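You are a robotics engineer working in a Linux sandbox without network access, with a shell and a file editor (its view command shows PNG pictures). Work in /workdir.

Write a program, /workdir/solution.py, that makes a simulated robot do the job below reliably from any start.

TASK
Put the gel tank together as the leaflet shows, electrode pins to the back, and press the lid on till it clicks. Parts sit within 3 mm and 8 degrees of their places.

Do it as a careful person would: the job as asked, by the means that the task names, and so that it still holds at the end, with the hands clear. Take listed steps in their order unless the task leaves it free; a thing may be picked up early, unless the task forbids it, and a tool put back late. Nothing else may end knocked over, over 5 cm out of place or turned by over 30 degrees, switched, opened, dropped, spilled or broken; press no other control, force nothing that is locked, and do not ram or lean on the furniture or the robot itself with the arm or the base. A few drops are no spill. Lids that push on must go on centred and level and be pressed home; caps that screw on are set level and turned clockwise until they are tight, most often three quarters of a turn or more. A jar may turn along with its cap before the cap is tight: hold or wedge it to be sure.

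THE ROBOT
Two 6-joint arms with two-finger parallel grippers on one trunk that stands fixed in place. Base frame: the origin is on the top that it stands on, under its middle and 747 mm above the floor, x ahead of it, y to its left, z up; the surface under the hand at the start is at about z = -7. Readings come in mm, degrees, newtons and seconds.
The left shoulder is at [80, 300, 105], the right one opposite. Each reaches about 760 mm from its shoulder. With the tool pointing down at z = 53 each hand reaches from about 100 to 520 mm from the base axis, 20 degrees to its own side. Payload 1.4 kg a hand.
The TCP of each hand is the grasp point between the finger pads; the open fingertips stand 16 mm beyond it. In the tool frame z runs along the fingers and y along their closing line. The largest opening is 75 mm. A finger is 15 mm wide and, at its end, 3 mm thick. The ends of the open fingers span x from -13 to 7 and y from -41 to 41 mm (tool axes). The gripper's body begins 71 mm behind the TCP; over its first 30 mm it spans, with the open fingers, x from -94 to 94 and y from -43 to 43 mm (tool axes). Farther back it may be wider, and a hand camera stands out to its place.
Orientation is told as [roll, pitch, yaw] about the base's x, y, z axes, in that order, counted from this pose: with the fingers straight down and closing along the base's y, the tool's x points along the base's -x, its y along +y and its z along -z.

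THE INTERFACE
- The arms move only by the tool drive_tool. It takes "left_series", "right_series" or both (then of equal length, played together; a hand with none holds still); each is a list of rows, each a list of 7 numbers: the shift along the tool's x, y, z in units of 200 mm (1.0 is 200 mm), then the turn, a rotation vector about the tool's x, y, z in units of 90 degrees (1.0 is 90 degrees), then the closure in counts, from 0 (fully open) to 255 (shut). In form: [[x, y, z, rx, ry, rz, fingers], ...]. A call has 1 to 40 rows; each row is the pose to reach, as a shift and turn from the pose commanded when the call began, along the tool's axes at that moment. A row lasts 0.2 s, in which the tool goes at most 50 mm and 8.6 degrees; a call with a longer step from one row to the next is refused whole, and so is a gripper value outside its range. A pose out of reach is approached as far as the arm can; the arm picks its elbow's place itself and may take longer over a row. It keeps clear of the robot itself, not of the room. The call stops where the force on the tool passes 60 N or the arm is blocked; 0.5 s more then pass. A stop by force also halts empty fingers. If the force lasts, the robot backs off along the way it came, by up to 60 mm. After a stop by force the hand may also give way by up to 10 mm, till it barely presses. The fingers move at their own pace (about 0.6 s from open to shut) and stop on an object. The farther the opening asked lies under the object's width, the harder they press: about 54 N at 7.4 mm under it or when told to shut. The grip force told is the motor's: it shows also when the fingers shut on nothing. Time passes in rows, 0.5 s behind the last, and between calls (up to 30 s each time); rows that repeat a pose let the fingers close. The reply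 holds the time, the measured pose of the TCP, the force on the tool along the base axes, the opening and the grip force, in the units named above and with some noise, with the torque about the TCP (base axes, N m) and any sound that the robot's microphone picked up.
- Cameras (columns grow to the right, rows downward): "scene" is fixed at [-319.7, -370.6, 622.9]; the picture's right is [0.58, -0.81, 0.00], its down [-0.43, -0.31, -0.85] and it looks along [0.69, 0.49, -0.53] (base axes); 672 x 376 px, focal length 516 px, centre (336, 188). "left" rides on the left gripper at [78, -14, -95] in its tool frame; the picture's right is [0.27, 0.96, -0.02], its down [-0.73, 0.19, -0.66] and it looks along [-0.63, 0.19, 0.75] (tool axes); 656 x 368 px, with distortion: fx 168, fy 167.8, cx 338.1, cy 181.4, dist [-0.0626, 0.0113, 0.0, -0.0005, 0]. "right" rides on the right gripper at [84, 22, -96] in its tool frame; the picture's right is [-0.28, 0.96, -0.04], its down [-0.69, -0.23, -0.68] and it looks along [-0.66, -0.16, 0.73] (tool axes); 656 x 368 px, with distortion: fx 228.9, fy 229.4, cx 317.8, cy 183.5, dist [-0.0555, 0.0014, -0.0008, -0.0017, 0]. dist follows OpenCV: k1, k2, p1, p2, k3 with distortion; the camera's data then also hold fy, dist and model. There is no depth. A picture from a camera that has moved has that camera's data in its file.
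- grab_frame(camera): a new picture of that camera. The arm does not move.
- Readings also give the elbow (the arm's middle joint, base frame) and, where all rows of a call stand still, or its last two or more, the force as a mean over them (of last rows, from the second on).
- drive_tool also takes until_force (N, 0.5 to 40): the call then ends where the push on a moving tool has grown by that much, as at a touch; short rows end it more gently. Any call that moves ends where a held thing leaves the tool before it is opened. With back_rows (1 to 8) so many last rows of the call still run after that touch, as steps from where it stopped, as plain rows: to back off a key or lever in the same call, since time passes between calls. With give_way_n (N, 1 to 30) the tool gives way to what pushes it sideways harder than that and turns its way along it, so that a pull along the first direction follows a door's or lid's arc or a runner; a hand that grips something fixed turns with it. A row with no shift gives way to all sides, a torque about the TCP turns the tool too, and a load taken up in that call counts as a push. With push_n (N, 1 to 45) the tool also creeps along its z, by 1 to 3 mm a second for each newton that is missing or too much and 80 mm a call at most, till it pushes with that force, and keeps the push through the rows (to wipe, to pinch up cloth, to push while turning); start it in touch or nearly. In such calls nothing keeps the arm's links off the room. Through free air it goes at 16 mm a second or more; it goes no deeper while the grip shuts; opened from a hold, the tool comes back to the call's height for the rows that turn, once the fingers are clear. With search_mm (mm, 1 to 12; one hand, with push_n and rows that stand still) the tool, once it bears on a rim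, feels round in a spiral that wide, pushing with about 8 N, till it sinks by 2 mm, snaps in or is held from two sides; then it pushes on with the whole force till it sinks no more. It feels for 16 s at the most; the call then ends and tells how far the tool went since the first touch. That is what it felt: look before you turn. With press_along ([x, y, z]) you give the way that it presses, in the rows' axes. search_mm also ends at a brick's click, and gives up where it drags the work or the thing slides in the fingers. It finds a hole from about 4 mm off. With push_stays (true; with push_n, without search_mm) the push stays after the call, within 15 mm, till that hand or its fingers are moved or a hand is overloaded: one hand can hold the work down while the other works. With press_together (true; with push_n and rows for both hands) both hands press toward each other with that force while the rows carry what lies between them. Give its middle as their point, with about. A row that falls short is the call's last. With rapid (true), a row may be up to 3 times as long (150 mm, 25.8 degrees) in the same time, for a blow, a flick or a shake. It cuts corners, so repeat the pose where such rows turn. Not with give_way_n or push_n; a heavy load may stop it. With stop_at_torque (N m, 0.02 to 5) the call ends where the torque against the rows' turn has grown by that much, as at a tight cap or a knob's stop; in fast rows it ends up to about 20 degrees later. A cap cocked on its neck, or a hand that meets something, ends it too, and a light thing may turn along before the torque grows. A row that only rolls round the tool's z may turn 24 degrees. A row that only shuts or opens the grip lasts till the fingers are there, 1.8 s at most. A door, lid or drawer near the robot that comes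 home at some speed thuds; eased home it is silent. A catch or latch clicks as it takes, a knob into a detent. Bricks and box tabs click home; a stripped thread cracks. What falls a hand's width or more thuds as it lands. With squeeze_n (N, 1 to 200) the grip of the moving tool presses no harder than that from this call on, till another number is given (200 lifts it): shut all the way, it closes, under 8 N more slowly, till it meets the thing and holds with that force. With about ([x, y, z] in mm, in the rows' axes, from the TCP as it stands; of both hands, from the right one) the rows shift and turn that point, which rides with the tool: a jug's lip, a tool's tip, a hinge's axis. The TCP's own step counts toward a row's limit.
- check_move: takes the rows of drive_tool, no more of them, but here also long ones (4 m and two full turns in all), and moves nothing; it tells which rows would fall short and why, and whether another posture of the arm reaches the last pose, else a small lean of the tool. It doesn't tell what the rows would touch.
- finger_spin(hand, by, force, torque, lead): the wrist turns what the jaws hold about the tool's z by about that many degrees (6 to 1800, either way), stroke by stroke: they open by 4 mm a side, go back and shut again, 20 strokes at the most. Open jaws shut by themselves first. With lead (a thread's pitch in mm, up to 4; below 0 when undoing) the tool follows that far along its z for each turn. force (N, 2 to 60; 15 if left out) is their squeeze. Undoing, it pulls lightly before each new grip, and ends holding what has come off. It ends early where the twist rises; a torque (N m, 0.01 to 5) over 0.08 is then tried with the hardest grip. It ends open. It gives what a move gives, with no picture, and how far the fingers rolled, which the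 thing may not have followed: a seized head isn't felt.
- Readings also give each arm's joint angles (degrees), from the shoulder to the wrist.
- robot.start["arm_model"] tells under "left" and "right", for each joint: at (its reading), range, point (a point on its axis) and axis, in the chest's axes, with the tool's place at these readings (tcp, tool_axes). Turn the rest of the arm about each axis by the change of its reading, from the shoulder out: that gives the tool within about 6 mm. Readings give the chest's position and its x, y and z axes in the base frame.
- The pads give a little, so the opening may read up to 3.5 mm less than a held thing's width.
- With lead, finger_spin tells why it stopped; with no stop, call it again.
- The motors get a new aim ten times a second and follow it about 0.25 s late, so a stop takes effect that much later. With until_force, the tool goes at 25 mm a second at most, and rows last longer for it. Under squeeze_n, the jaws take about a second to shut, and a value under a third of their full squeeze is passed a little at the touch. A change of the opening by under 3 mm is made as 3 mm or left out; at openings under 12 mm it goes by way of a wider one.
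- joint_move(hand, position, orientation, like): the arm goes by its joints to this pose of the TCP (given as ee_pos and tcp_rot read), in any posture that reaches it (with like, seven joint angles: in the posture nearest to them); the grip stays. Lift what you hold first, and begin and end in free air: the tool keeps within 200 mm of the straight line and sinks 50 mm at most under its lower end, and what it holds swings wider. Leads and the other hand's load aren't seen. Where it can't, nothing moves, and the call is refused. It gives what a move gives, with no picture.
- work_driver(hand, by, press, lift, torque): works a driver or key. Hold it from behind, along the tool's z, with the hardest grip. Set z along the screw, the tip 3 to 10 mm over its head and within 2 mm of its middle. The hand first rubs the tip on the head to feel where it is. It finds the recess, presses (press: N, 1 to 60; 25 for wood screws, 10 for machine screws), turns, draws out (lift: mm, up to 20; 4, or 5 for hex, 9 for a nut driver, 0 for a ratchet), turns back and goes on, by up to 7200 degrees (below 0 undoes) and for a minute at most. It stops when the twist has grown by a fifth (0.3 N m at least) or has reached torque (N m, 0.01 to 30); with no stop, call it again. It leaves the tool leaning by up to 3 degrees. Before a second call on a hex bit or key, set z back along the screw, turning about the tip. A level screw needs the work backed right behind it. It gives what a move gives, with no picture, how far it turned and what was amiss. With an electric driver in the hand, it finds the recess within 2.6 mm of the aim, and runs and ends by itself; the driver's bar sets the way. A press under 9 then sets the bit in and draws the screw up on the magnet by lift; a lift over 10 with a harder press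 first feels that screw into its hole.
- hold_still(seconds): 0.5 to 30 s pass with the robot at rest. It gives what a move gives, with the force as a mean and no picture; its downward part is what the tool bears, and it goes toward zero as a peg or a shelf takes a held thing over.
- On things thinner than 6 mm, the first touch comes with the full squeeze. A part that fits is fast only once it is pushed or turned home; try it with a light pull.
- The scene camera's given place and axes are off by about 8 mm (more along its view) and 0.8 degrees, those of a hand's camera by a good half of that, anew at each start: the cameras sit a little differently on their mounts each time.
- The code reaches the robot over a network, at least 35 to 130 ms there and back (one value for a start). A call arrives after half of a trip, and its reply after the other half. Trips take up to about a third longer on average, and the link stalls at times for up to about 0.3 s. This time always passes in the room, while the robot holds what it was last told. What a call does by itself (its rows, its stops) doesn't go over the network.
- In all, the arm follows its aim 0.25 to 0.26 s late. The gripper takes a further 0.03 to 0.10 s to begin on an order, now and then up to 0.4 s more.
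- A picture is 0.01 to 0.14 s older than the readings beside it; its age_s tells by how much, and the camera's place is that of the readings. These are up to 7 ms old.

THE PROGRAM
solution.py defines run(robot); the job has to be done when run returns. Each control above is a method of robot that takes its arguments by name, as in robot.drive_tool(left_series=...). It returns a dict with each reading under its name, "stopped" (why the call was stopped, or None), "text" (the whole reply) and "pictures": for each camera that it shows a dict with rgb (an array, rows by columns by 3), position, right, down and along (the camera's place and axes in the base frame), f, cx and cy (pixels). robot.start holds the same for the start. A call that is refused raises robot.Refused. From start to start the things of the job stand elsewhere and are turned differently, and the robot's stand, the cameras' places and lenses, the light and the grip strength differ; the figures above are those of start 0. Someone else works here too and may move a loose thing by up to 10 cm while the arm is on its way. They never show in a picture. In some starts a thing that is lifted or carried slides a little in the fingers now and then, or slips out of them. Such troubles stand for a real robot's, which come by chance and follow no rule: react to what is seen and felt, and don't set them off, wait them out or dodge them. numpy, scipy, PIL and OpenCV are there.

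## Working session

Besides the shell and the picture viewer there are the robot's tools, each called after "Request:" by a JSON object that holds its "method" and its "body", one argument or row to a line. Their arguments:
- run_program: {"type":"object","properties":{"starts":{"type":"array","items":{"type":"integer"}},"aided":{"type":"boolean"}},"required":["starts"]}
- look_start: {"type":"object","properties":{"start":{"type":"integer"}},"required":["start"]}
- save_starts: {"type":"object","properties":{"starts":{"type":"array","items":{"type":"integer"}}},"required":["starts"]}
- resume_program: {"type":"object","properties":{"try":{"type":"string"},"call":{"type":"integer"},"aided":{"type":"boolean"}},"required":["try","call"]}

Start 0 reads:
clock: 0.0
left_ee_pos: [395.7, 296.6, 117.0]
left_tcp_rot: [-0.3, 1.1, 0.0]
left_wrist_force: [-0.3, -0.3, 0.4]
left_ft_torque: [0.03, 0.01, -0.01]
left_opening: 75.2
left_grasp_force: 0.1
left_joint angles: [0.4, 25.2, 0.0, 75.8, 80.2, 89.7, 0.4]
left_elbow: [192.0, 298.9, 343.9]
right_ee_pos: [396.0, -296.5, 121.8]
right_tcp_rot: [0.3, 1.6, -0.1]
right_wrist_force: [0.0, 0.9, -0.7]
right_ft_torque: [0.0, 0.04, 0.0]
right_opening: 75.2
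right_grasp_force: 0.0
right_joint angles: [0.4, 25.9, 0.0, 73.8, 82.0, 89.7, 0.5]
right_elbow: [194.9, -299.1, 342.9]
chest position: [-0.1, -0.0, 104.9]
chest axes: [[1.0, 0.0, 0.0], [0.0, 1.0, 0.0], [0.0, 0.0, 1.0]]
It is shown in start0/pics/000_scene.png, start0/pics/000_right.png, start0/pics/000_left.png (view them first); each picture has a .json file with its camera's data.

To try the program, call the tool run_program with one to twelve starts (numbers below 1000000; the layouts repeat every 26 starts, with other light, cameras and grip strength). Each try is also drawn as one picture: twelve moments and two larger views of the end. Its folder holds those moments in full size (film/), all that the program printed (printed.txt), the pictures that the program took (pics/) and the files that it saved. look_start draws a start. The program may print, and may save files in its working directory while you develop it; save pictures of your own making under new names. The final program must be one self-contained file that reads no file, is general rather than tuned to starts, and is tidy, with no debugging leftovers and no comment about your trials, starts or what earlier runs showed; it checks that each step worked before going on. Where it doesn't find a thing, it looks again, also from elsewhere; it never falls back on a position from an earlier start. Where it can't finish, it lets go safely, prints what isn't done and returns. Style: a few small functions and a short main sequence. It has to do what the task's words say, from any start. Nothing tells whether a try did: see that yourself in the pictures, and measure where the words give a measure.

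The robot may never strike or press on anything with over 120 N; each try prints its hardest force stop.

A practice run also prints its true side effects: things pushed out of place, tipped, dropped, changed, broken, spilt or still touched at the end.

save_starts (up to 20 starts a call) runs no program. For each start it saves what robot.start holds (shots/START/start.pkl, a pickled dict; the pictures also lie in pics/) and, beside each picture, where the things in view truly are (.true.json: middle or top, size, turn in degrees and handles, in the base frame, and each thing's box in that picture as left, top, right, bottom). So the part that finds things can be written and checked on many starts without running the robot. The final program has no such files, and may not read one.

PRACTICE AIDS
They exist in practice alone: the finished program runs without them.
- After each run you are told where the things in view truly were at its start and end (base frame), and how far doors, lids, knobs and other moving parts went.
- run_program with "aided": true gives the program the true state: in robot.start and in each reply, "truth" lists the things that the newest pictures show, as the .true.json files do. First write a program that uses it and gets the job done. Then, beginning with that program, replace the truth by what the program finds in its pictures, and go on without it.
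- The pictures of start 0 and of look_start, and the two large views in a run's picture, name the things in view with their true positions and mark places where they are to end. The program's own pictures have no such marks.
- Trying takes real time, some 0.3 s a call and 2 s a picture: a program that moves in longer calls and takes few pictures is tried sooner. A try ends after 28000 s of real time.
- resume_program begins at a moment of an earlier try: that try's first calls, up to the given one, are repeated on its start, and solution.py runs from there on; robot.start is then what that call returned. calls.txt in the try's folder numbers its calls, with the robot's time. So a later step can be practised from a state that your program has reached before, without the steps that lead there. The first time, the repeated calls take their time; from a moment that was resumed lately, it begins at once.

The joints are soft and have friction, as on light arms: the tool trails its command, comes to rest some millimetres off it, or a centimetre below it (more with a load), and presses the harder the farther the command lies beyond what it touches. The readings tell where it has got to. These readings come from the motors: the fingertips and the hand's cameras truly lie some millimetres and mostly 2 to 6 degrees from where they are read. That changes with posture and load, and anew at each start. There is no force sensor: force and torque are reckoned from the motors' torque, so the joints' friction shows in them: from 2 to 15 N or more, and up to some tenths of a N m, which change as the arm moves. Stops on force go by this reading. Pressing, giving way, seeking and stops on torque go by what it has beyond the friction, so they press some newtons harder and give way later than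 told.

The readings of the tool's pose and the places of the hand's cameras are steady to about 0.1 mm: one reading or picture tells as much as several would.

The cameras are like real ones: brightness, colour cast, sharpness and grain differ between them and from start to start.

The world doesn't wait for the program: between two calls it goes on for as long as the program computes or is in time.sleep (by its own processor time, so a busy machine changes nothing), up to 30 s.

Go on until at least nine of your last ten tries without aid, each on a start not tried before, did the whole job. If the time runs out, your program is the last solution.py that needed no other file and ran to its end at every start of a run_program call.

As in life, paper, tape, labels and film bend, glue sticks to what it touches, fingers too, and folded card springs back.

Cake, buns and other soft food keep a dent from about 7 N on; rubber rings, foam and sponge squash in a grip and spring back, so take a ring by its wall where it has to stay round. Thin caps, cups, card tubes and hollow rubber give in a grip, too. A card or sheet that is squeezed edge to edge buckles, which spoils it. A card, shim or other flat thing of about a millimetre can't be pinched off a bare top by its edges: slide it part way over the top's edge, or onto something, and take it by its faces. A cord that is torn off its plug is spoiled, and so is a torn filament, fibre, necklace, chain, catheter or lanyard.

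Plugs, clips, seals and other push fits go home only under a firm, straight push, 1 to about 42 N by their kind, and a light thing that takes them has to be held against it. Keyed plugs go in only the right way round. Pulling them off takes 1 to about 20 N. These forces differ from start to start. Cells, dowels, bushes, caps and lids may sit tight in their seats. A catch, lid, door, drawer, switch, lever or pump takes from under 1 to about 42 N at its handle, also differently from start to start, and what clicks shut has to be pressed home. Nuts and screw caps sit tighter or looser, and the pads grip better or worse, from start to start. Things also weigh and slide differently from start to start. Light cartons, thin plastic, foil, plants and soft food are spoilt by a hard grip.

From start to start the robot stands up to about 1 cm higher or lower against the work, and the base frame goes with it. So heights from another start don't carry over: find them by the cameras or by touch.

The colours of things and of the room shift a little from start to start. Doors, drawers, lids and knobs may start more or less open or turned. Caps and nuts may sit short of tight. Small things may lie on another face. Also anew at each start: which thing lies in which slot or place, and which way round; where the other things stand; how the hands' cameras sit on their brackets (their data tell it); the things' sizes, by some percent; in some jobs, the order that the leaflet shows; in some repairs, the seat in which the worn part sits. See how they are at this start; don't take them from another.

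```bash
cd /workdir; ls -laR . | head -50; cat start0/pics/*.json; nproc; python3 -V
```

```text
.:
total 16
drwxr-xr-x  4 agent agent 4096 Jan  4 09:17 .
drwxr-xr-x 22 root  root  4096 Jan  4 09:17 ..
drwxr-xr-x  2 agent agent 4096 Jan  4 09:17 pics
drwxr-xr-x  3 agent agent 4096 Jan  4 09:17 start0

./pics:
total 8
drwxr-xr-x 2 agent agent 4096 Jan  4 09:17 .
drwxr-xr-x 4 agent agent 4096 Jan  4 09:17 ..

./start0:
total 12
drwxr-xr-x 3 agent agent 4096 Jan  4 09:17 .
drwxr-xr-x 4 agent agent 4096 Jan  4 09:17 ..
drwxr-xr-x 2 agent agent 4096 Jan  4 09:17 pics

./start0/pics:
total 1044
drwxr-xr-x 2 agent agent   4096 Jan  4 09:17 .
drwxr-xr-x 3 agent agent   4096 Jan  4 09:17 ..
-rw-r--r-- 1 agent agent    271 Jan  1  1970 000_left.json
-rw-r--r-- 1 agent agent 333245 Jan  1  1970 000_left.png
-rw-r--r-- 1 agent agent    277 Jan  1  1970 000_right.json
-rw-r--r-- 1 agent agent 304320 Jan  1  1970 000_right.png
-rw-r--r-- 1 agent agent    197 Jan  1  1970 000_scene.json
-rw-r--r-- 1 agent agent 405133 Jan  1  1970 000_scene.png
{"position": [317.8, 282.7, 214.1], "right": [-0.2708, 0.9624, 0.0213], "down": [0.7419, 0.1945, 0.6415], "along": [0.6133, 0.1896, -0.7668], "f": 168.0, "cx": 338.1, "cy": 181.4, "fy": 167.8, "dist": [-0.0626, 0.0113, 0.0, -0.0005, 0], "model": "radial", "age_s": 0.032}{"position": [315.4, -275.3, 221.4], "right": [0.2804, 0.9592, 0.0378], "down": [0.7121, -0.2343, 0.6619], "along": [0.6437, -0.1587, -0.7488], "f": 228.9, "cx": 317.8, "cy": 183.5, "fy": 229.4, "dist": [-0.0555, 0.0014, -0.0008, -0.0017, 0], "model": "radial", "age_s": 0.046}{"position": [-319.7, -370.6, 622.9], "right": [0.5797, -0.8148, 0.0], "down": [-0.4307, -0.3064, -0.8489], "along": [0.6917, 0.4921, -0.5285], "f": 516.5, "cx": 336.0, "cy": 188.0, "age_s": 0.041}2
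Python 3.13.15
```

View /workdir/start0/pics/000_scene.png

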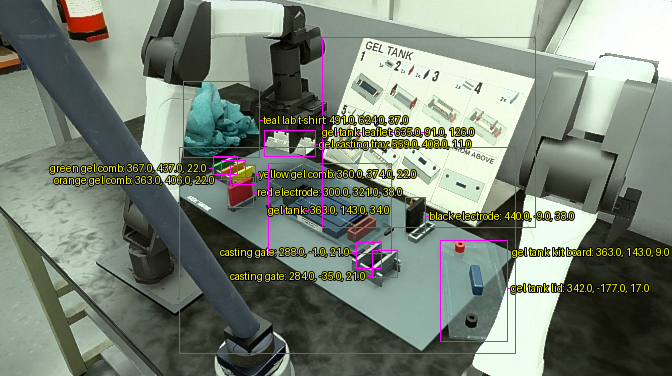

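View /workdir/start0/pics/000_right.png

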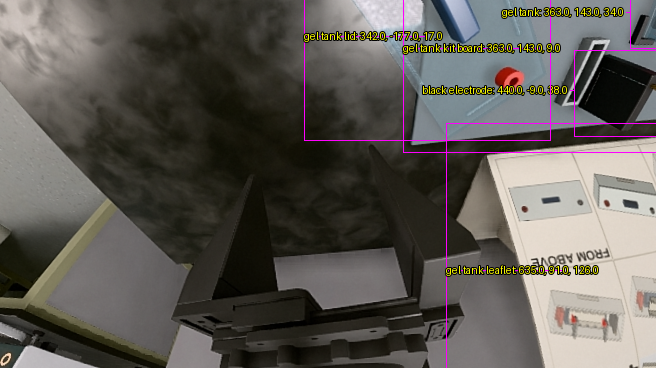

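View /workdir/start0/pics/000_left.png

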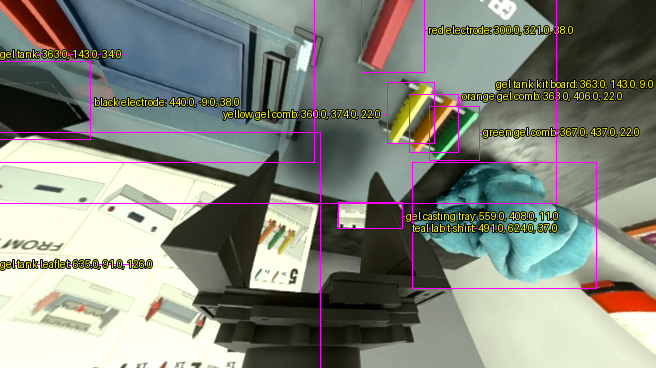

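Request:
{"method": "save_starts", "body": {
  "starts": [0,1,2,3,4,5,6,7,8,9,10,11,12]
}}

```text
shots/0: start.pkl, pics/000_scene.true.json, pics/000_right.true.json, pics/000_left.true.json
shots/1: start.pkl, pics/000_scene.true.json, pics/000_right.true.json, pics/000_left.true.json
shots/2: start.pkl, pics/000_scene.true.json, pics/000_right.true.json, pics/000_left.true.json
shots/3: start.pkl, pics/000_scene.true.json, pics/000_right.true.json, pics/000_left.true.json
shots/4: start.pkl, pics/000_scene.true.json, pics/000_right.true.json, pics/000_left.true.json
shots/5: start.pkl, pics/000_scene.true.json, pics/000_right.true.json, pics/000_left.true.json
shots/6: start.pkl, pics/000_scene.true.json, pics/000_right.true.json, pics/000_left.true.json
shots/7: start.pkl, pics/000_scene.true.json, pics/000_right.true.json, pics/000_left.true.json
shots/8: start.pkl, pics/000_scene.true.json, pics/000_right.true.json, pics/000_left.true.json
shots/9: start.pkl, pics/000_scene.true.json, pics/000_right.true.json, pics/000_left.true.json
shots/10: start.pkl, pics/000_scene.true.json, pics/000_right.true.json, pics/000_left.true.json
shots/11: start.pkl, pics/000_scene.true.json, pics/000_right.true.json, pics/000_left.true.json
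shots/12: start.pkl, pics/000_scene.true.json, pics/000_right.true.json, pics/000_left.true.json
```

Request:
{"method": "save_starts", "body": {
  "starts": [13,14,15,16,17,18,19,20,21,22,23,24,25]
}}

```text
shots/13: start.pkl, pics/000_scene.true.json, pics/000_right.true.json, pics/000_left.true.json
shots/14: start.pkl, pics/000_scene.true.json, pics/000_right.true.json, pics/000_left.true.json
shots/15: start.pkl, pics/000_scene.true.json, pics/000_right.true.json, pics/000_left.true.json
shots/16: start.pkl, pics/000_scene.true.json, pics/000_right.true.json, pics/000_left.true.json
shots/17: start.pkl, pics/000_scene.true.json, pics/000_right.true.json, pics/000_left.true.json
shots/18: start.pkl, pics/000_scene.true.json, pics/000_right.true.json, pics/000_left.true.json
shots/19: start.pkl, pics/000_scene.true.json, pics/000_right.true.json, pics/000_left.true.json
shots/20: start.pkl, pics/000_scene.true.json, pics/000_right.true.json, pics/000_left.true.json
shots/21: start.pkl, pics/000_scene.true.json, pics/000_right.true.json, pics/000_left.true.json
shots/22: start.pkl, pics/000_scene.true.json, pics/000_right.true.json, pics/000_left.true.json
shots/23: start.pkl, pics/000_scene.true.json, pics/000_right.true.json, pics/000_left.true.json
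shots/24: start.pkl, pics/000_scene.true.json, pics/000_right.true.json, pics/000_left.true.json
shots/25: start.pkl, pics/000_scene.true.json, pics/000_right.true.json, pics/000_left.true.json
```

```bash
cd /workdir; ls shots/0 shots/0/pics; cat shots/0/pics/000_scene.true.json; python3 -c "
import pickle
s=pickle.load(open('shots/0/start.pkl','rb'))
for k,v in s.items():
    if k=='pictures':
        for c,p in v.items(): print(c,{a:(b if a!='rgb' else b.shape) for a,b in p.items()})
    else: print(k,v)
"; pip list 2>/dev/null; which gcc g++ cc; free -g
```

```text
shots/0:
pics
start.pkl

shots/0/pics:
000_left.json
000_left.png
000_left.true.json
000_right.json
000_right.png
000_right.true.json
000_scene.json
000_scene.png
000_scene.true.json
{"time_s": 0.0, "things": [{"name": "black electrode", "centre": [440.0, -9.0, 38.0], "size": [11.0, 54.0, 73.0], "yaw": 87.0, "tilt": 0, "foot_top_z": [1.0, 74.0], "box": [405, 197, 425, 233]}, {"name": "red electrode", "centre": [300.0, 321.0, 38.0], "size": [11.0, 54.0, 73.0], "yaw": 83.0, "tilt": 0, "foot_top_z": [1.0, 74.0], "box": [227, 177, 253, 207]}, {"name": "gel casting tray", "centre": [559.0, 408.0, 11.0], "size": [116.0, 54.0, 25.0], "yaw": 102.0, "tilt": 8, "foot_top_z": [-7.0, 30.0], "box": [264, 130, 315, 156]}, {"name": "casting gate", "centre": [288.0, -1.0, 21.0], "size": [6.0, 62.0, 33.0], "yaw": 83.0, "tilt": 0, "foot_top_z": [5.0, 38.0], "box": [356, 242, 381, 268]}, {"name": "casting gate", "centre": [284.0, -35.0, 21.0], "size": [6.0, 62.0, 33.0], "yaw": 83.0, "tilt": 0, "foot_top_z": [5.0, 38.0], "box": [372, 250, 397, 277]}, {"name": "yellow gel comb", "centre": [360.0, 374.0, 22.0], "size": [6.0, 62.0, 31.0], "yaw": 83.0, "tilt": 0, "foot_top_z": [6.0, 38.0], "box": [230, 165, 255, 184]}, {"name":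 "green gel comb", "centre": [367.0, 437.0, 22.0], "size": [6.0, 62.0, 31.0], "yaw": -97.0, "tilt": 0, "foot_top_z": [6.0, 38.0], "box": [213, 156, 237, 174]}, {"name": "orange gel comb", "centre": [363.0, 406.0, 22.0], "size": [6.0, 62.0, 31.0], "yaw": 83.0, "tilt": 0, "foot_top_z": [6.0, 38.0], "box": [221, 160, 245, 179]}, {"name": "gel tank lid", "centre": [342.0, -177.0, 17.0], "size": [232.0, 102.0, 32.0], "yaw": 30.0, "tilt": 0, "foot_top_z": [1.0, 33.0], "box": [440, 240, 507, 341]}, {"name": "gel tank", "centre": [363.0, 143.0, 34.0], "size": [232.0, 102.0, 66.0], "yaw": -97.0, "tilt": 0, "foot_top_z": [1.0, 67.0], "box": [268, 163, 391, 253]}, {"name": "gel tank kit board", "centre": [363.0, 143.0, 9.0], "size": [657.0, 300.0, 33.0], "yaw": -97.0, "tilt": 0, "foot_top_z": [-7.0, 26.0], "box": [179, 147, 515, 353]}, {"name": "gel tank leaflet", "centre": [635.0, 91.0, 126.0], "size": [420.0, 193.0, 265.0], "yaw": -97.0, "tilt": 0, "foot_top_z": [-7.0, 258.0], "box": [322, 37, 535, 227]}, {"name": "teal lab t-shirt", "centre": [491.0, 624.0, 37.0], "corners": [[630.0, 543.0, 0.0], [600.0, 697.0, -5.0], [423.0, 695.0, 54.0], [410.0, 543.0, -4.0]], "top_z": 137.0, "own_corners": [[488.0, 530.0, -4.0], [473.0, 636.0, -5.0], [609.0, 529.0, 5.0], [423.0, 562.0, -6.0]], "lies_open": 0.12, "neck": [535.0, 730.0, -3.0], "box": [183, 81, 259, 157]}]}stopped None
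text clock: 0.0
left_ee_pos: [395.7, 296.6, 117.0]
left_tcp_rot: [-0.3, 1.1, 0.0]
left_wrist_force: [-0.3, -0.3, 0.4]
left_ft_torque: [0.03, 0.01, -0.01]
left_opening: 75.2
left_grasp_force: 0.1
left_joint angles: [0.4, 25.2, 0.0, 75.8, 80.2, 89.7, 0.4]
left_elbow: [192.0, 298.9, 343.9]
right_ee_pos: [396.0, -296.5, 121.8]
right_tcp_rot: [0.3, 1.6, -0.1]
right_wrist_force: [0.0, 0.9, -0.7]
right_ft_torque: [0.0, 0.04, 0.0]
right_opening: 75.2
right_grasp_force: 0.0
right_joint angles: [0.4, 25.9, 0.0, 73.8, 82.0, 89.7, 0.5]
right_elbow: [194.9, -299.1, 342.9]
chest position: [-0.1, -0.0, 104.9]
chest axes: [[1.0, 0.0, 0.0], [0.0, 1.0, 0.0], [0.0, 0.0, 1.0]]
clock 0.0
left_ee_pos [395.7, 296.6, 117.0]
left_tcp_rot [-0.3, 1.1, 0.0]
left_wrist_force [-0.3, -0.3, 0.4]
left_ft_torque [0.03, 0.01, -0.01]
left_opening 75.2
left_grasp_force 0.1
left_joint angles [0.4, 25.2, 0.0, 75.8, 80.2, 89.7, 0.4]
left_elbow [192.0, 298.9, 343.9]
right_ee_pos [396.0, -296.5, 121.8]
right_tcp_rot [0.3, 1.6, -0.1]
right_wrist_force [0.0, 0.9, -0.7]
right_ft_torque [0.0, 0.04, 0.0]
right_opening 75.2
right_grasp_force 0.0
right_joint angles [0.4, 25.9, 0.0, 73.8, 82.0, 89.7, 0.5]
right_elbow [194.9, -299.1, 342.9]
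chest position [-0.1, -0.0, 104.9]
chest axes [[1.0, 0.0, 0.0], [0.0, 1.0, 0.0], [0.0, 0.0, 1.0]]
scene {'position': array([-319.7, -370.6,  622.9]), 'right': array([ 0.5797, -0.8148,  0.    ]), 'down': array([-0.4307, -0.3064, -0.8489]), 'along': array([ 0.6917,  0.4921, -0.5285]), 'f': 516.5, 'cx': 336.0, 'cy': 188.0, 'age_s': 0.041, 'rgb': (376, 672, 3)}
right {'position': array([ 315.4, -275.3,  221.4]), 'right': array([0.2804, 0.9592, 0.0378]), 'down': array([ 0.7121, -0.2343,  0.6619]), 'along': array([ 0.6437, -0.1587, -0.7488]), 'f': 228.9, 'cx': 317.8, 'cy': 183.5, 'fy': 229.4, 'dist': array([-0.0555,  0.0014, -0.0008, -0.0017,  0.    ]), 'model': 'radial', 'age_s': 0.046, 'rgb': (368, 656, 3)}
left {'position': array([317.8, 282.7, 214.1]), 'right': array([-0.2708,  0.9624,  0.0213]), 'down': array([0.7419, 0.1945, 0.6415]), 'along': array([ 0.6133,  0.1896, -0.7668]), 'f': 168.0, 'cx': 338.1, 'cy': 181.4, 'fy': 167.8, 'dist': array([-0.0626,  0.0113,  0.    , -0.0005,  0.    ]), 'model': 'radial', 'age_s': 0.032, 'rgb': (368, 656, 3)}
arm_model {'left': {'at': [0.4, 25.19, 0.0, 75.77, 80.15, 89.74, 0.4], 'range': [[-148.0, 173.0], [-88.0, 118.0], [0.0, 0.0], [2.0, 175.0], [-88.0, 88.0], [2.0, 178.0], [-118.0, 118.0]], 'point': [[60.0, 300.0, -40.9], [80.0, 299.8, 0.0], [80.0, 299.8, 0.0], [192.4, 299.1, 238.9], [444.3, 297.3, 251.2], [482.4, 297.1, 176.5], [442.2, 297.2, 142.0]], 'axis': [[0.0, 0.0, -1.0], [0.007, 1.0, 0.0], [0.0, 0.0, 0.0], [0.007, 1.0, 0.0], [0.007, 1.0, 0.0], [0.9998, -0.007, -0.0194], [0.0194, 0.0044, 0.9998]], 'slides': [False, False, False, False, False, False, False], 'tcp': [395.7, 296.6, 11.9], 'tool_axes': [[-0.9998, 0.0001, 0.0194], [0.0, 1.0, -0.0044], [-0.0194, -0.0044, -0.9998]]}, 'right': {'at': [0.4, 25.86, 0.0, 73.79, 81.96, 89.71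, 0.47], 'range': [[-148.0, 173.0], [-88.0, 118.0], [0.0, 0.0], [2.0, 175.0], [-88.0, 88.0], [2.0, 178.0], [-118.0, 118.0]], 'point': [[60.0, -300.0, -40.9], [80.0, -299.8, 0.0], [80.0, -299.8, 0.0], [195.1, -299.0, 237.6], [446.7, -297.3, 255.7], [484.1, -297.1, 180.6], [443.7, -297.2, 146.4]], 'axis': [[0.0, 0.0, 1.0], [-0.0069, 1.0, 0.0], [0.0, 0.0, 0.0], [-0.0069, 1.0, 0.0], [-0.0069, 1.0, 0.0], [-0.9996, -0.0069, 0.028], [-0.028, 0.005, -0.9996]], 'slides': [False, False, False, False, False, False, False], 'tcp': [396.0, -296.5, 16.7], 'tool_axes': [[-0.9996, 0.0012, 0.028], [0.0014, 1.0, 0.0049], [-0.028, 0.005, -0.9996]]}}
               total        used        free      shared  buff/cache   available
Mem:               3           0           3           0           0           3
Swap:              0           0           0which: no gcc in (/usr/local/sbin:/usr/local/bin:/usr/sbin:/usr/bin:/sbin:/bin)
which: no g++ in (/usr/local/sbin:/usr/local/bin:/usr/sbin:/usr/bin:/sbin:/bin)
which: no cc in (/usr/local/sbin:/usr/local/bin:/usr/sbin:/usr/bin:/sbin:/bin)
```

```bash
cd /workdir; mkdir -p v; cat > mont.py <<'E'
import sys,cv2,numpy as np
def mont(files,cols,out,scale=1,labels=None):
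    ims=[]
    for i,f in enumerate(files):
        im=cv2.imread(f) if isinstance(f,str) else f.copy()
        if scale!=1: im=cv2.resize(im,None,fx=scale,fy=scale,interpolation=cv2.INTER_CUBIC)
        lab=labels[i] if labels else (f[-28:] if isinstance(f,str) else '')
        cv2.putText(im,str(lab),(3,14),0,0.5,(0,255,255),1)
        ims.append(im)
    h=max(i.shape[0] for i in ims);w=max(i.shape[1] for i in ims)
    rows=(len(ims)+cols-1)//cols
    M=np.zeros((rows*h,cols*w,3),np.uint8)
    for k,i in enumerate(ims): M[k//cols*h:k//cols*h+i.shape[0],k%cols*w:k%cols*w+i.shape[1]]=i
    cv2.imwrite(out,M)
if __name__=='__main__':
    mont(sys.argv[4:],int(sys.argv[2]),sys.argv[1],float(sys.argv[3]))
E
python3 mont.py v/a.png 1 2.8 shots/0/pics/000_scene.png
python3 mont.py v/b.png 3 1 shots/{1,2,3,4,5,6,7,8,9,10,11,12}/pics/000_scene.png
python3 - <<'E'
import json,pickle,numpy as np
for s in range(26):
    T={}
    for c in ('scene','left','right'):
        for t in json.load(open(f'shots/{s}/pics/000_{c}.true.json'))['things']:
            T[(t['name'],tuple(t['centre']))]=t
    tank=[t for t in T.values() if t['name']=='gel tank'][0]
    a=np.radians(tank['yaw']);R=np.array([[np.cos(a),np.sin(a)],[-np.sin(a),np.cos(a)]])
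    st=pickle.load(open(f'shots/{s}/start.pkl','rb'))
    print('==',s,tank['centre'],tank['yaw'],tank['size'],tank['foot_top_z'],st['pictures']['scene']['position'],[st['pictures'][c]['f'] for c in ('scene','left','right')])
    if s<6:
      for t in T.values():
        if 'yaw' in t: print('   ',t['name'],(R@(np.array(t['centre'][:2])-tank['centre'][:2])).round(),t['size'],(t['yaw']-tank['yaw']+180)%360-180,t['tilt'],t['foot_top_z'])
E
python3 -c "import numpy,scipy,cv2,PIL;print(numpy.__version__,scipy.__version__,cv2.__version__)"; python3 -c "import matplotlib"; python3 -c "import torch"; python3 -c "import sklearn"
```

```text
== 0 [363.0, 143.0, 34.0] -97.0 [232.0, 102.0, 66.0] [1.0, 67.0] [-319.7 -370.6  622.9] [516.5, 168.0, 228.9]
    black electrode [141.  95.] [11.0, 54.0, 73.0] -176.0 0 [1.0, 74.0]
    red electrode [-169.  -84.] [11.0, 54.0, 73.0] -180.0 0 [1.0, 74.0]
    gel casting tray [-287.  162.] [116.0, 54.0, 25.0] -161.0 8 [-7.0, 30.0]
    casting gate [152. -57.] [6.0, 62.0, 33.0] -180.0 0 [5.0, 38.0]
    casting gate [186. -57.] [6.0, 62.0, 33.0] -180.0 0 [5.0, 38.0]
    yellow gel comb [-229.  -31.] [6.0, 62.0, 31.0] -180.0 0 [6.0, 38.0]
    green gel comb [-292.  -32.] [6.0, 62.0, 31.0] 0.0 0 [6.0, 38.0]
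    orange gel comb [-261.  -32.] [6.0, 62.0, 31.0] -180.0 0 [6.0, 38.0]
    gel tank lid [320.  18.] [232.0, 102.0, 32.0] 127.0 0 [1.0, 33.0]
    gel tank [0. 0.] [232.0, 102.0, 66.0] 0.0 0 [1.0, 67.0]
    gel tank kit board [0. 0.] [657.0, 300.0, 33.0] 0.0 0 [-7.0, 26.0]
    gel tank leaflet [ 18. 276.] [420.0, 193.0, 265.0] 0.0 0 [-7.0, 258.0]
== 1 [358.0, -5.0, 36.0] -89.0 [235.0, 103.0, 66.0] [2.0, 69.0] [-348.9  902.5 1412.3] [516.5, 200.6, 262.1]
    red electrode [189.  78.] [11.0, 55.0, 74.0] -8.0 0 [2.0, 77.0]
    gel casting tray [-293.   89.] [117.0, 55.0, 25.0] -166.0 0 [2.0, 28.0]
    casting gate [154. -58.] [6.0, 63.0, 33.0] -180.0 0 [7.0, 40.0]
    casting gate [189. -57.] [6.0, 63.0, 33.0] 1.0 0 [7.0, 40.0]
    yellow gel comb [-232.  -31.] [6.0, 63.0, 32.0] 1.0 0 [8.0, 40.0]
    green gel comb [-296.  -31.] [6.0, 63.0, 32.0] -180.0 0 [8.0, 40.0]
    orange gel comb [-264.  -31.] [6.0, 63.0, 32.0] -180.0 0 [8.0, 40.0]
    gel tank lid [327.  17.] [235.0, 103.0, 32.0] -136.0 0 [2.0, 35.0]
    gel tank [0. 0.] [235.0, 103.0, 66.0] 0.0 0 [2.0, 69.0]
    gel tank kit board [0. 0.] [665.0, 303.0, 33.0] 0.0 0 [-5.0, 28.0]
    gel tank leaflet [ 49. 276.] [420.0, 193.0, 265.0] 1.0 0 [-5.0, 260.0]
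== 2 [338.0, -127.0, 39.0] -91.0 [233.0, 102.0, 66.0] [6.0, 72.0] [-161.1  391.   849.5] [516.5, 192.3, 186.5]
    black electrode [170.  81.] [11.0, 54.0, 74.0] -180.0 0 [6.0, 80.0]
    red electrode [-171.  -81.] [11.0, 54.0, 74.0] -180.0 0 [6.0, 80.0]
    gel casting tray [-284.  162.] [116.0, 54.0, 25.0] -35.0 7 [-2.0, 37.0]
    casting gate [151. -59.] [6.0, 62.0, 33.0] -180.0 0 [10.0, 43.0]
    casting gate [186. -60.] [6.0, 62.0, 33.0] -180.0 0 [10.0, 43.0]
    yellow gel comb [-231.  -27.] [6.0, 62.0, 32.0] 0.0 0 [12.0, 43.0]
    green gel comb [-295.  -27.] [6.0, 62.0, 32.0] -180.0 0 [12.0, 43.0]
    orange gel comb [-263.  -27.] [6.0, 62.0, 32.0] 0.0 0 [12.0, 43.0]
    gel tank lid [370.  42.] [233.0, 102.0, 32.0] -41.0 4 [-3.0, 42.0]
    gel tank [0. 0.] [233.0, 102.0, 66.0] 0.0 0 [6.0, 72.0]
    gel tank kit board [0. 0.] [660.0, 301.0, 33.0] 0.0 0 [-2.0, 31.0]
    gel tank leaflet [  2. 270.] [420.0, 193.0, 265.0] 0.0 0 [-2.0, 264.0]
== 3 [338.0, -148.0, 35.0] -92.0 [239.0, 104.0, 68.0] [1.0, 69.0] [-231.1  468.9  741.9] [516.5, 212.9, 162.3]
    black electrode [-145.  -85.] [11.0, 56.0, 76.0] 176.0 0 [1.0, 77.0]
    red electrode [174.  85.] [11.0, 56.0, 76.0] -180.0 0 [1.0, 77.0]
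    gel casting tray [-280.   89.] [119.0, 56.0, 26.0] -114.0 0 [1.0, 27.0]
    casting gate [156. -59.] [6.0, 64.0, 34.0] -180.0 0 [5.0, 39.0]
    casting gate [192. -59.] [6.0, 64.0, 34.0] -180.0 0 [5.0, 39.0]
    yellow gel comb [-235.  -30.] [6.0, 64.0, 32.0] -180.0 0 [7.0, 39.0]
    green gel comb [-301.  -31.] [6.0, 64.0, 32.0] 0.0 0 [7.0, 39.0]
    orange gel comb [-268.  -30.] [6.0, 64.0, 32.0] 0.0 0 [7.0, 39.0]
    gel tank lid [358.  14.] [239.0, 104.0, 33.0] 82.0 5 [-9.0, 39.0]
    gel tank [0. 0.] [239.0, 104.0, 68.0] 0.0 0 [1.0, 69.0]
    gel tank kit board [0. 0.] [676.0, 308.0, 34.0] 0.0 0 [-7.0, 27.0]
    gel tank leaflet [ 36. 277.] [420.0, 193.0, 265.0] 0.0 0 [-7.0, 258.0]
== 4 [354.0, -86.0, 34.0] -84.0 [234.0, 102.0, 66.0] [1.0, 67.0] [  75.   166.4 1004.5] [449.4, 195.0, 176.7]
    black electrode [189.  81.] [11.0, 55.0, 74.0] -173.0 0 [1.0, 75.0]
    red electrode [-191.  -68.] [11.0, 55.0, 74.0] 4.0 0 [1.0, 75.0]
    gel casting tray [-233.   89.] [117.0, 55.0, 25.0] 122.0 0 [1.0, 27.0]
    casting gate [153. -58.] [6.0, 62.0, 33.0] -180.0 0 [5.0, 38.0]
    casting gate [188. -59.] [6.0, 62.0, 33.0] -180.0 0 [5.0, 38.0]
    yellow gel comb [-262.  -29.] [6.0, 62.0, 32.0] 0.0 0 [7.0, 38.0]
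    green gel comb [-230.  -29.] [6.0, 62.0, 32.0] 0.0 0 [7.0, 38.0]
    orange gel comb [-295.  -28.] [6.0, 62.0, 32.0] -180.0 0 [7.0, 38.0]
    gel tank lid [286. -14.] [234.0, 102.0, 32.0] -95.0 0 [1.0, 33.0]
    gel tank [0. 0.] [234.0, 102.0, 66.0] 0.0 0 [1.0, 67.0]
    gel tank kit board [0. 0.] [662.0, 302.0, 33.0] 0.0 0 [-7.0, 27.0]
    gel tank leaflet [  0. 269.] [420.0, 193.0, 265.0] 0.0 0 [-7.0, 259.0]
== 5 [333.0, -137.0, 41.0] -90.0 [238.0, 104.0, 67.0] [8.0, 75.0] [-29.  363.7 923.9] [516.5, 197.5, 180.7]
    black electrode [-174.  -84.] [11.0, 56.0, 75.0] -180.0 0 [8.0, 83.0]
    red electrode [152.  85.] [11.0, 56.0, 75.0] 176.0 0 [8.0, 83.0]
    gel casting tray [-280.  153.] [119.0, 56.0, 26.0] -41.0 0 [8.0, 33.0]
    casting gate [156. -60.] [6.0, 63.0, 33.0] -180.0 0 [12.0, 45.0]
    casting gate [191. -60.] [6.0, 63.0, 33.0] -180.0 0 [12.0, 45.0]
    yellow gel comb [-235.  -30.] [6.0, 63.0, 32.0] -180.0 0 [13.0, 45.0]
    green gel comb [-267.  -30.] [6.0, 63.0, 32.0] -180.0 0 [13.0, 45.0]
    orange gel comb [-300.  -30.] [6.0, 63.0, 32.0] -180.0 0 [13.0, 45.0]
    gel tank lid [310. -15.] [238.0, 104.0, 33.0] 119.0 0 [8.0, 40.0]
    gel tank [0. 0.] [238.0, 104.0, 67.0] 0.0 0 [8.0, 75.0]
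    gel tank kit board [0. 0.] [675.0, 308.0, 34.0] 0.0 0 [0.0, 33.0]
    gel tank leaflet [ 15. 270.] [420.0, 193.0, 265.0] -1.0 0 [0.0, 265.0]
== 6 [348.0, -40.0, 36.0] -92.0 [234.0, 103.0, 66.0] [3.0, 69.0] [  74.   132.2 1077. ] [438.7, 184.7, 255.9]
== 7 [353.0, -81.0, 34.0] -97.0 [237.0, 104.0, 67.0] [1.0, 68.0] [-568.7 -861.9 1449.1] [516.5, 181.6, 163.8]
== 8 [357.0, -67.0, 40.0] -97.0 [229.0, 100.0, 65.0] [7.0, 72.0] [  95.5  102.1 1022.3] [477.3, 202.0, 269.5]
== 9 [348.0, -88.0, 41.0] -90.0 [236.0, 103.0, 67.0] [7.0, 74.0] [  -6.8  164.5 1045.8] [462.1, 210.8, 188.4]
== 10 [365.0, -22.0, 34.0] -83.0 [234.0, 103.0, 66.0] [1.0, 68.0] [-511.3  832.2 1304.5] [516.5, 284.5, 150.7]
== 11 [340.0, -29.0, 35.0] -89.0 [222.0, 97.0, 63.0] [3.0, 66.0] [  54.1   24.6 1103.4] [516.5, 202.6, 175.0]
== 12 [355.0, -118.0, 39.0] -94.0 [238.0, 104.0, 68.0] [5.0, 73.0] [-638.  1268.6 1539.2] [516.5, 231.4, 180.2]
== 13 [344.0, -39.0, 39.0] -89.0 [233.0, 102.0, 66.0] [6.0, 72.0] [-326.1 1023.2 1266.8] [516.5, 163.1, 175.4]
== 14 [343.0, -121.0, 40.0] -94.0 [238.0, 104.0, 67.0] [6.0, 73.0] [ -731.9 -1693.9  1395.8] [516.5, 275.9, 208.1]
== 15 [332.0, -107.0, 32.0] -92.0 [236.0, 103.0, 67.0] [-2.0, 65.0] [-219.5  365.9  828.5] [516.5, 228.1, 189.1]
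== 16 [358.0, -45.0, 31.0] -91.0 [222.0, 97.0, 63.0] [0.0, 63.0] [ -354.5 -1017.6  1287.5] [516.5, 209.8, 222.6]
== 17 [364.0, -1.0, 36.0] -89.0 [226.0, 99.0, 64.0] [4.0, 68.0] [  79.9   72.9 1032.4] [456.8, 168.2, 238.1]
== 18 [363.0, -50.0, 33.0] -96.0 [238.0, 104.0, 68.0] [-1.0, 67.0] [ -384.6 -1261.9  1067.5] [516.5, 168.1, 185.6]
== 19 [353.0, -74.0, 38.0] -84.0 [225.0, 99.0, 64.0] [6.0, 70.0] [-382.  1053.5 1210. ] [516.5, 186.1, 193.6]
== 20 [364.0, -72.0, 34.0] -96.0 [234.0, 102.0, 66.0] [1.0, 68.0] [-362.1 1531.2 1447.4] [516.5, 189.9, 181.9]
== 21 [319.0, -137.0, 34.0] -94.0 [231.0, 101.0, 66.0] [1.0, 67.0] [-165.    72.7 1358.8] [516.5, 188.8, 181.5]
== 22 [368.0, -5.0, 40.0] -90.0 [237.0, 104.0, 67.0] [6.0, 73.0] [ 108.1   80.5 1019.8] [429.5, 206.7, 233.2]
== 23 [362.0, 24.0, 42.0] -87.0 [240.0, 105.0, 68.0] [8.0, 76.0] [-244.2  771.5 1515.8] [516.5, 240.6, 198.4]
== 24 [362.0, -14.0, 41.0] -89.0 [234.0, 102.0, 66.0] [7.0, 74.0] [-269.   676.9  998.4] [516.5, 168.9, 242.2]
== 25 [374.0, 22.0, 33.0] -88.0 [228.0, 100.0, 65.0] [1.0, 66.0] [  86.    11.9 1014.3] [506.6, 191.8, 190.4]
2.3.5 1.16.1 4.12.0Traceback (most recent call last):
  File "<string>", line 1, in <module>
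    import matplotlib
ModuleNotFoundError: No module named 'matplotlib'
Traceback (most recent call last):
  File "<string>", line 1, in <module>
    import torch
ModuleNotFoundError: No module named 'torch'
Traceback (most recent call last):
  File "<string>", line 1, in <module>
    import sklearn
ModuleNotFoundError: No module named 'sklearn'
```

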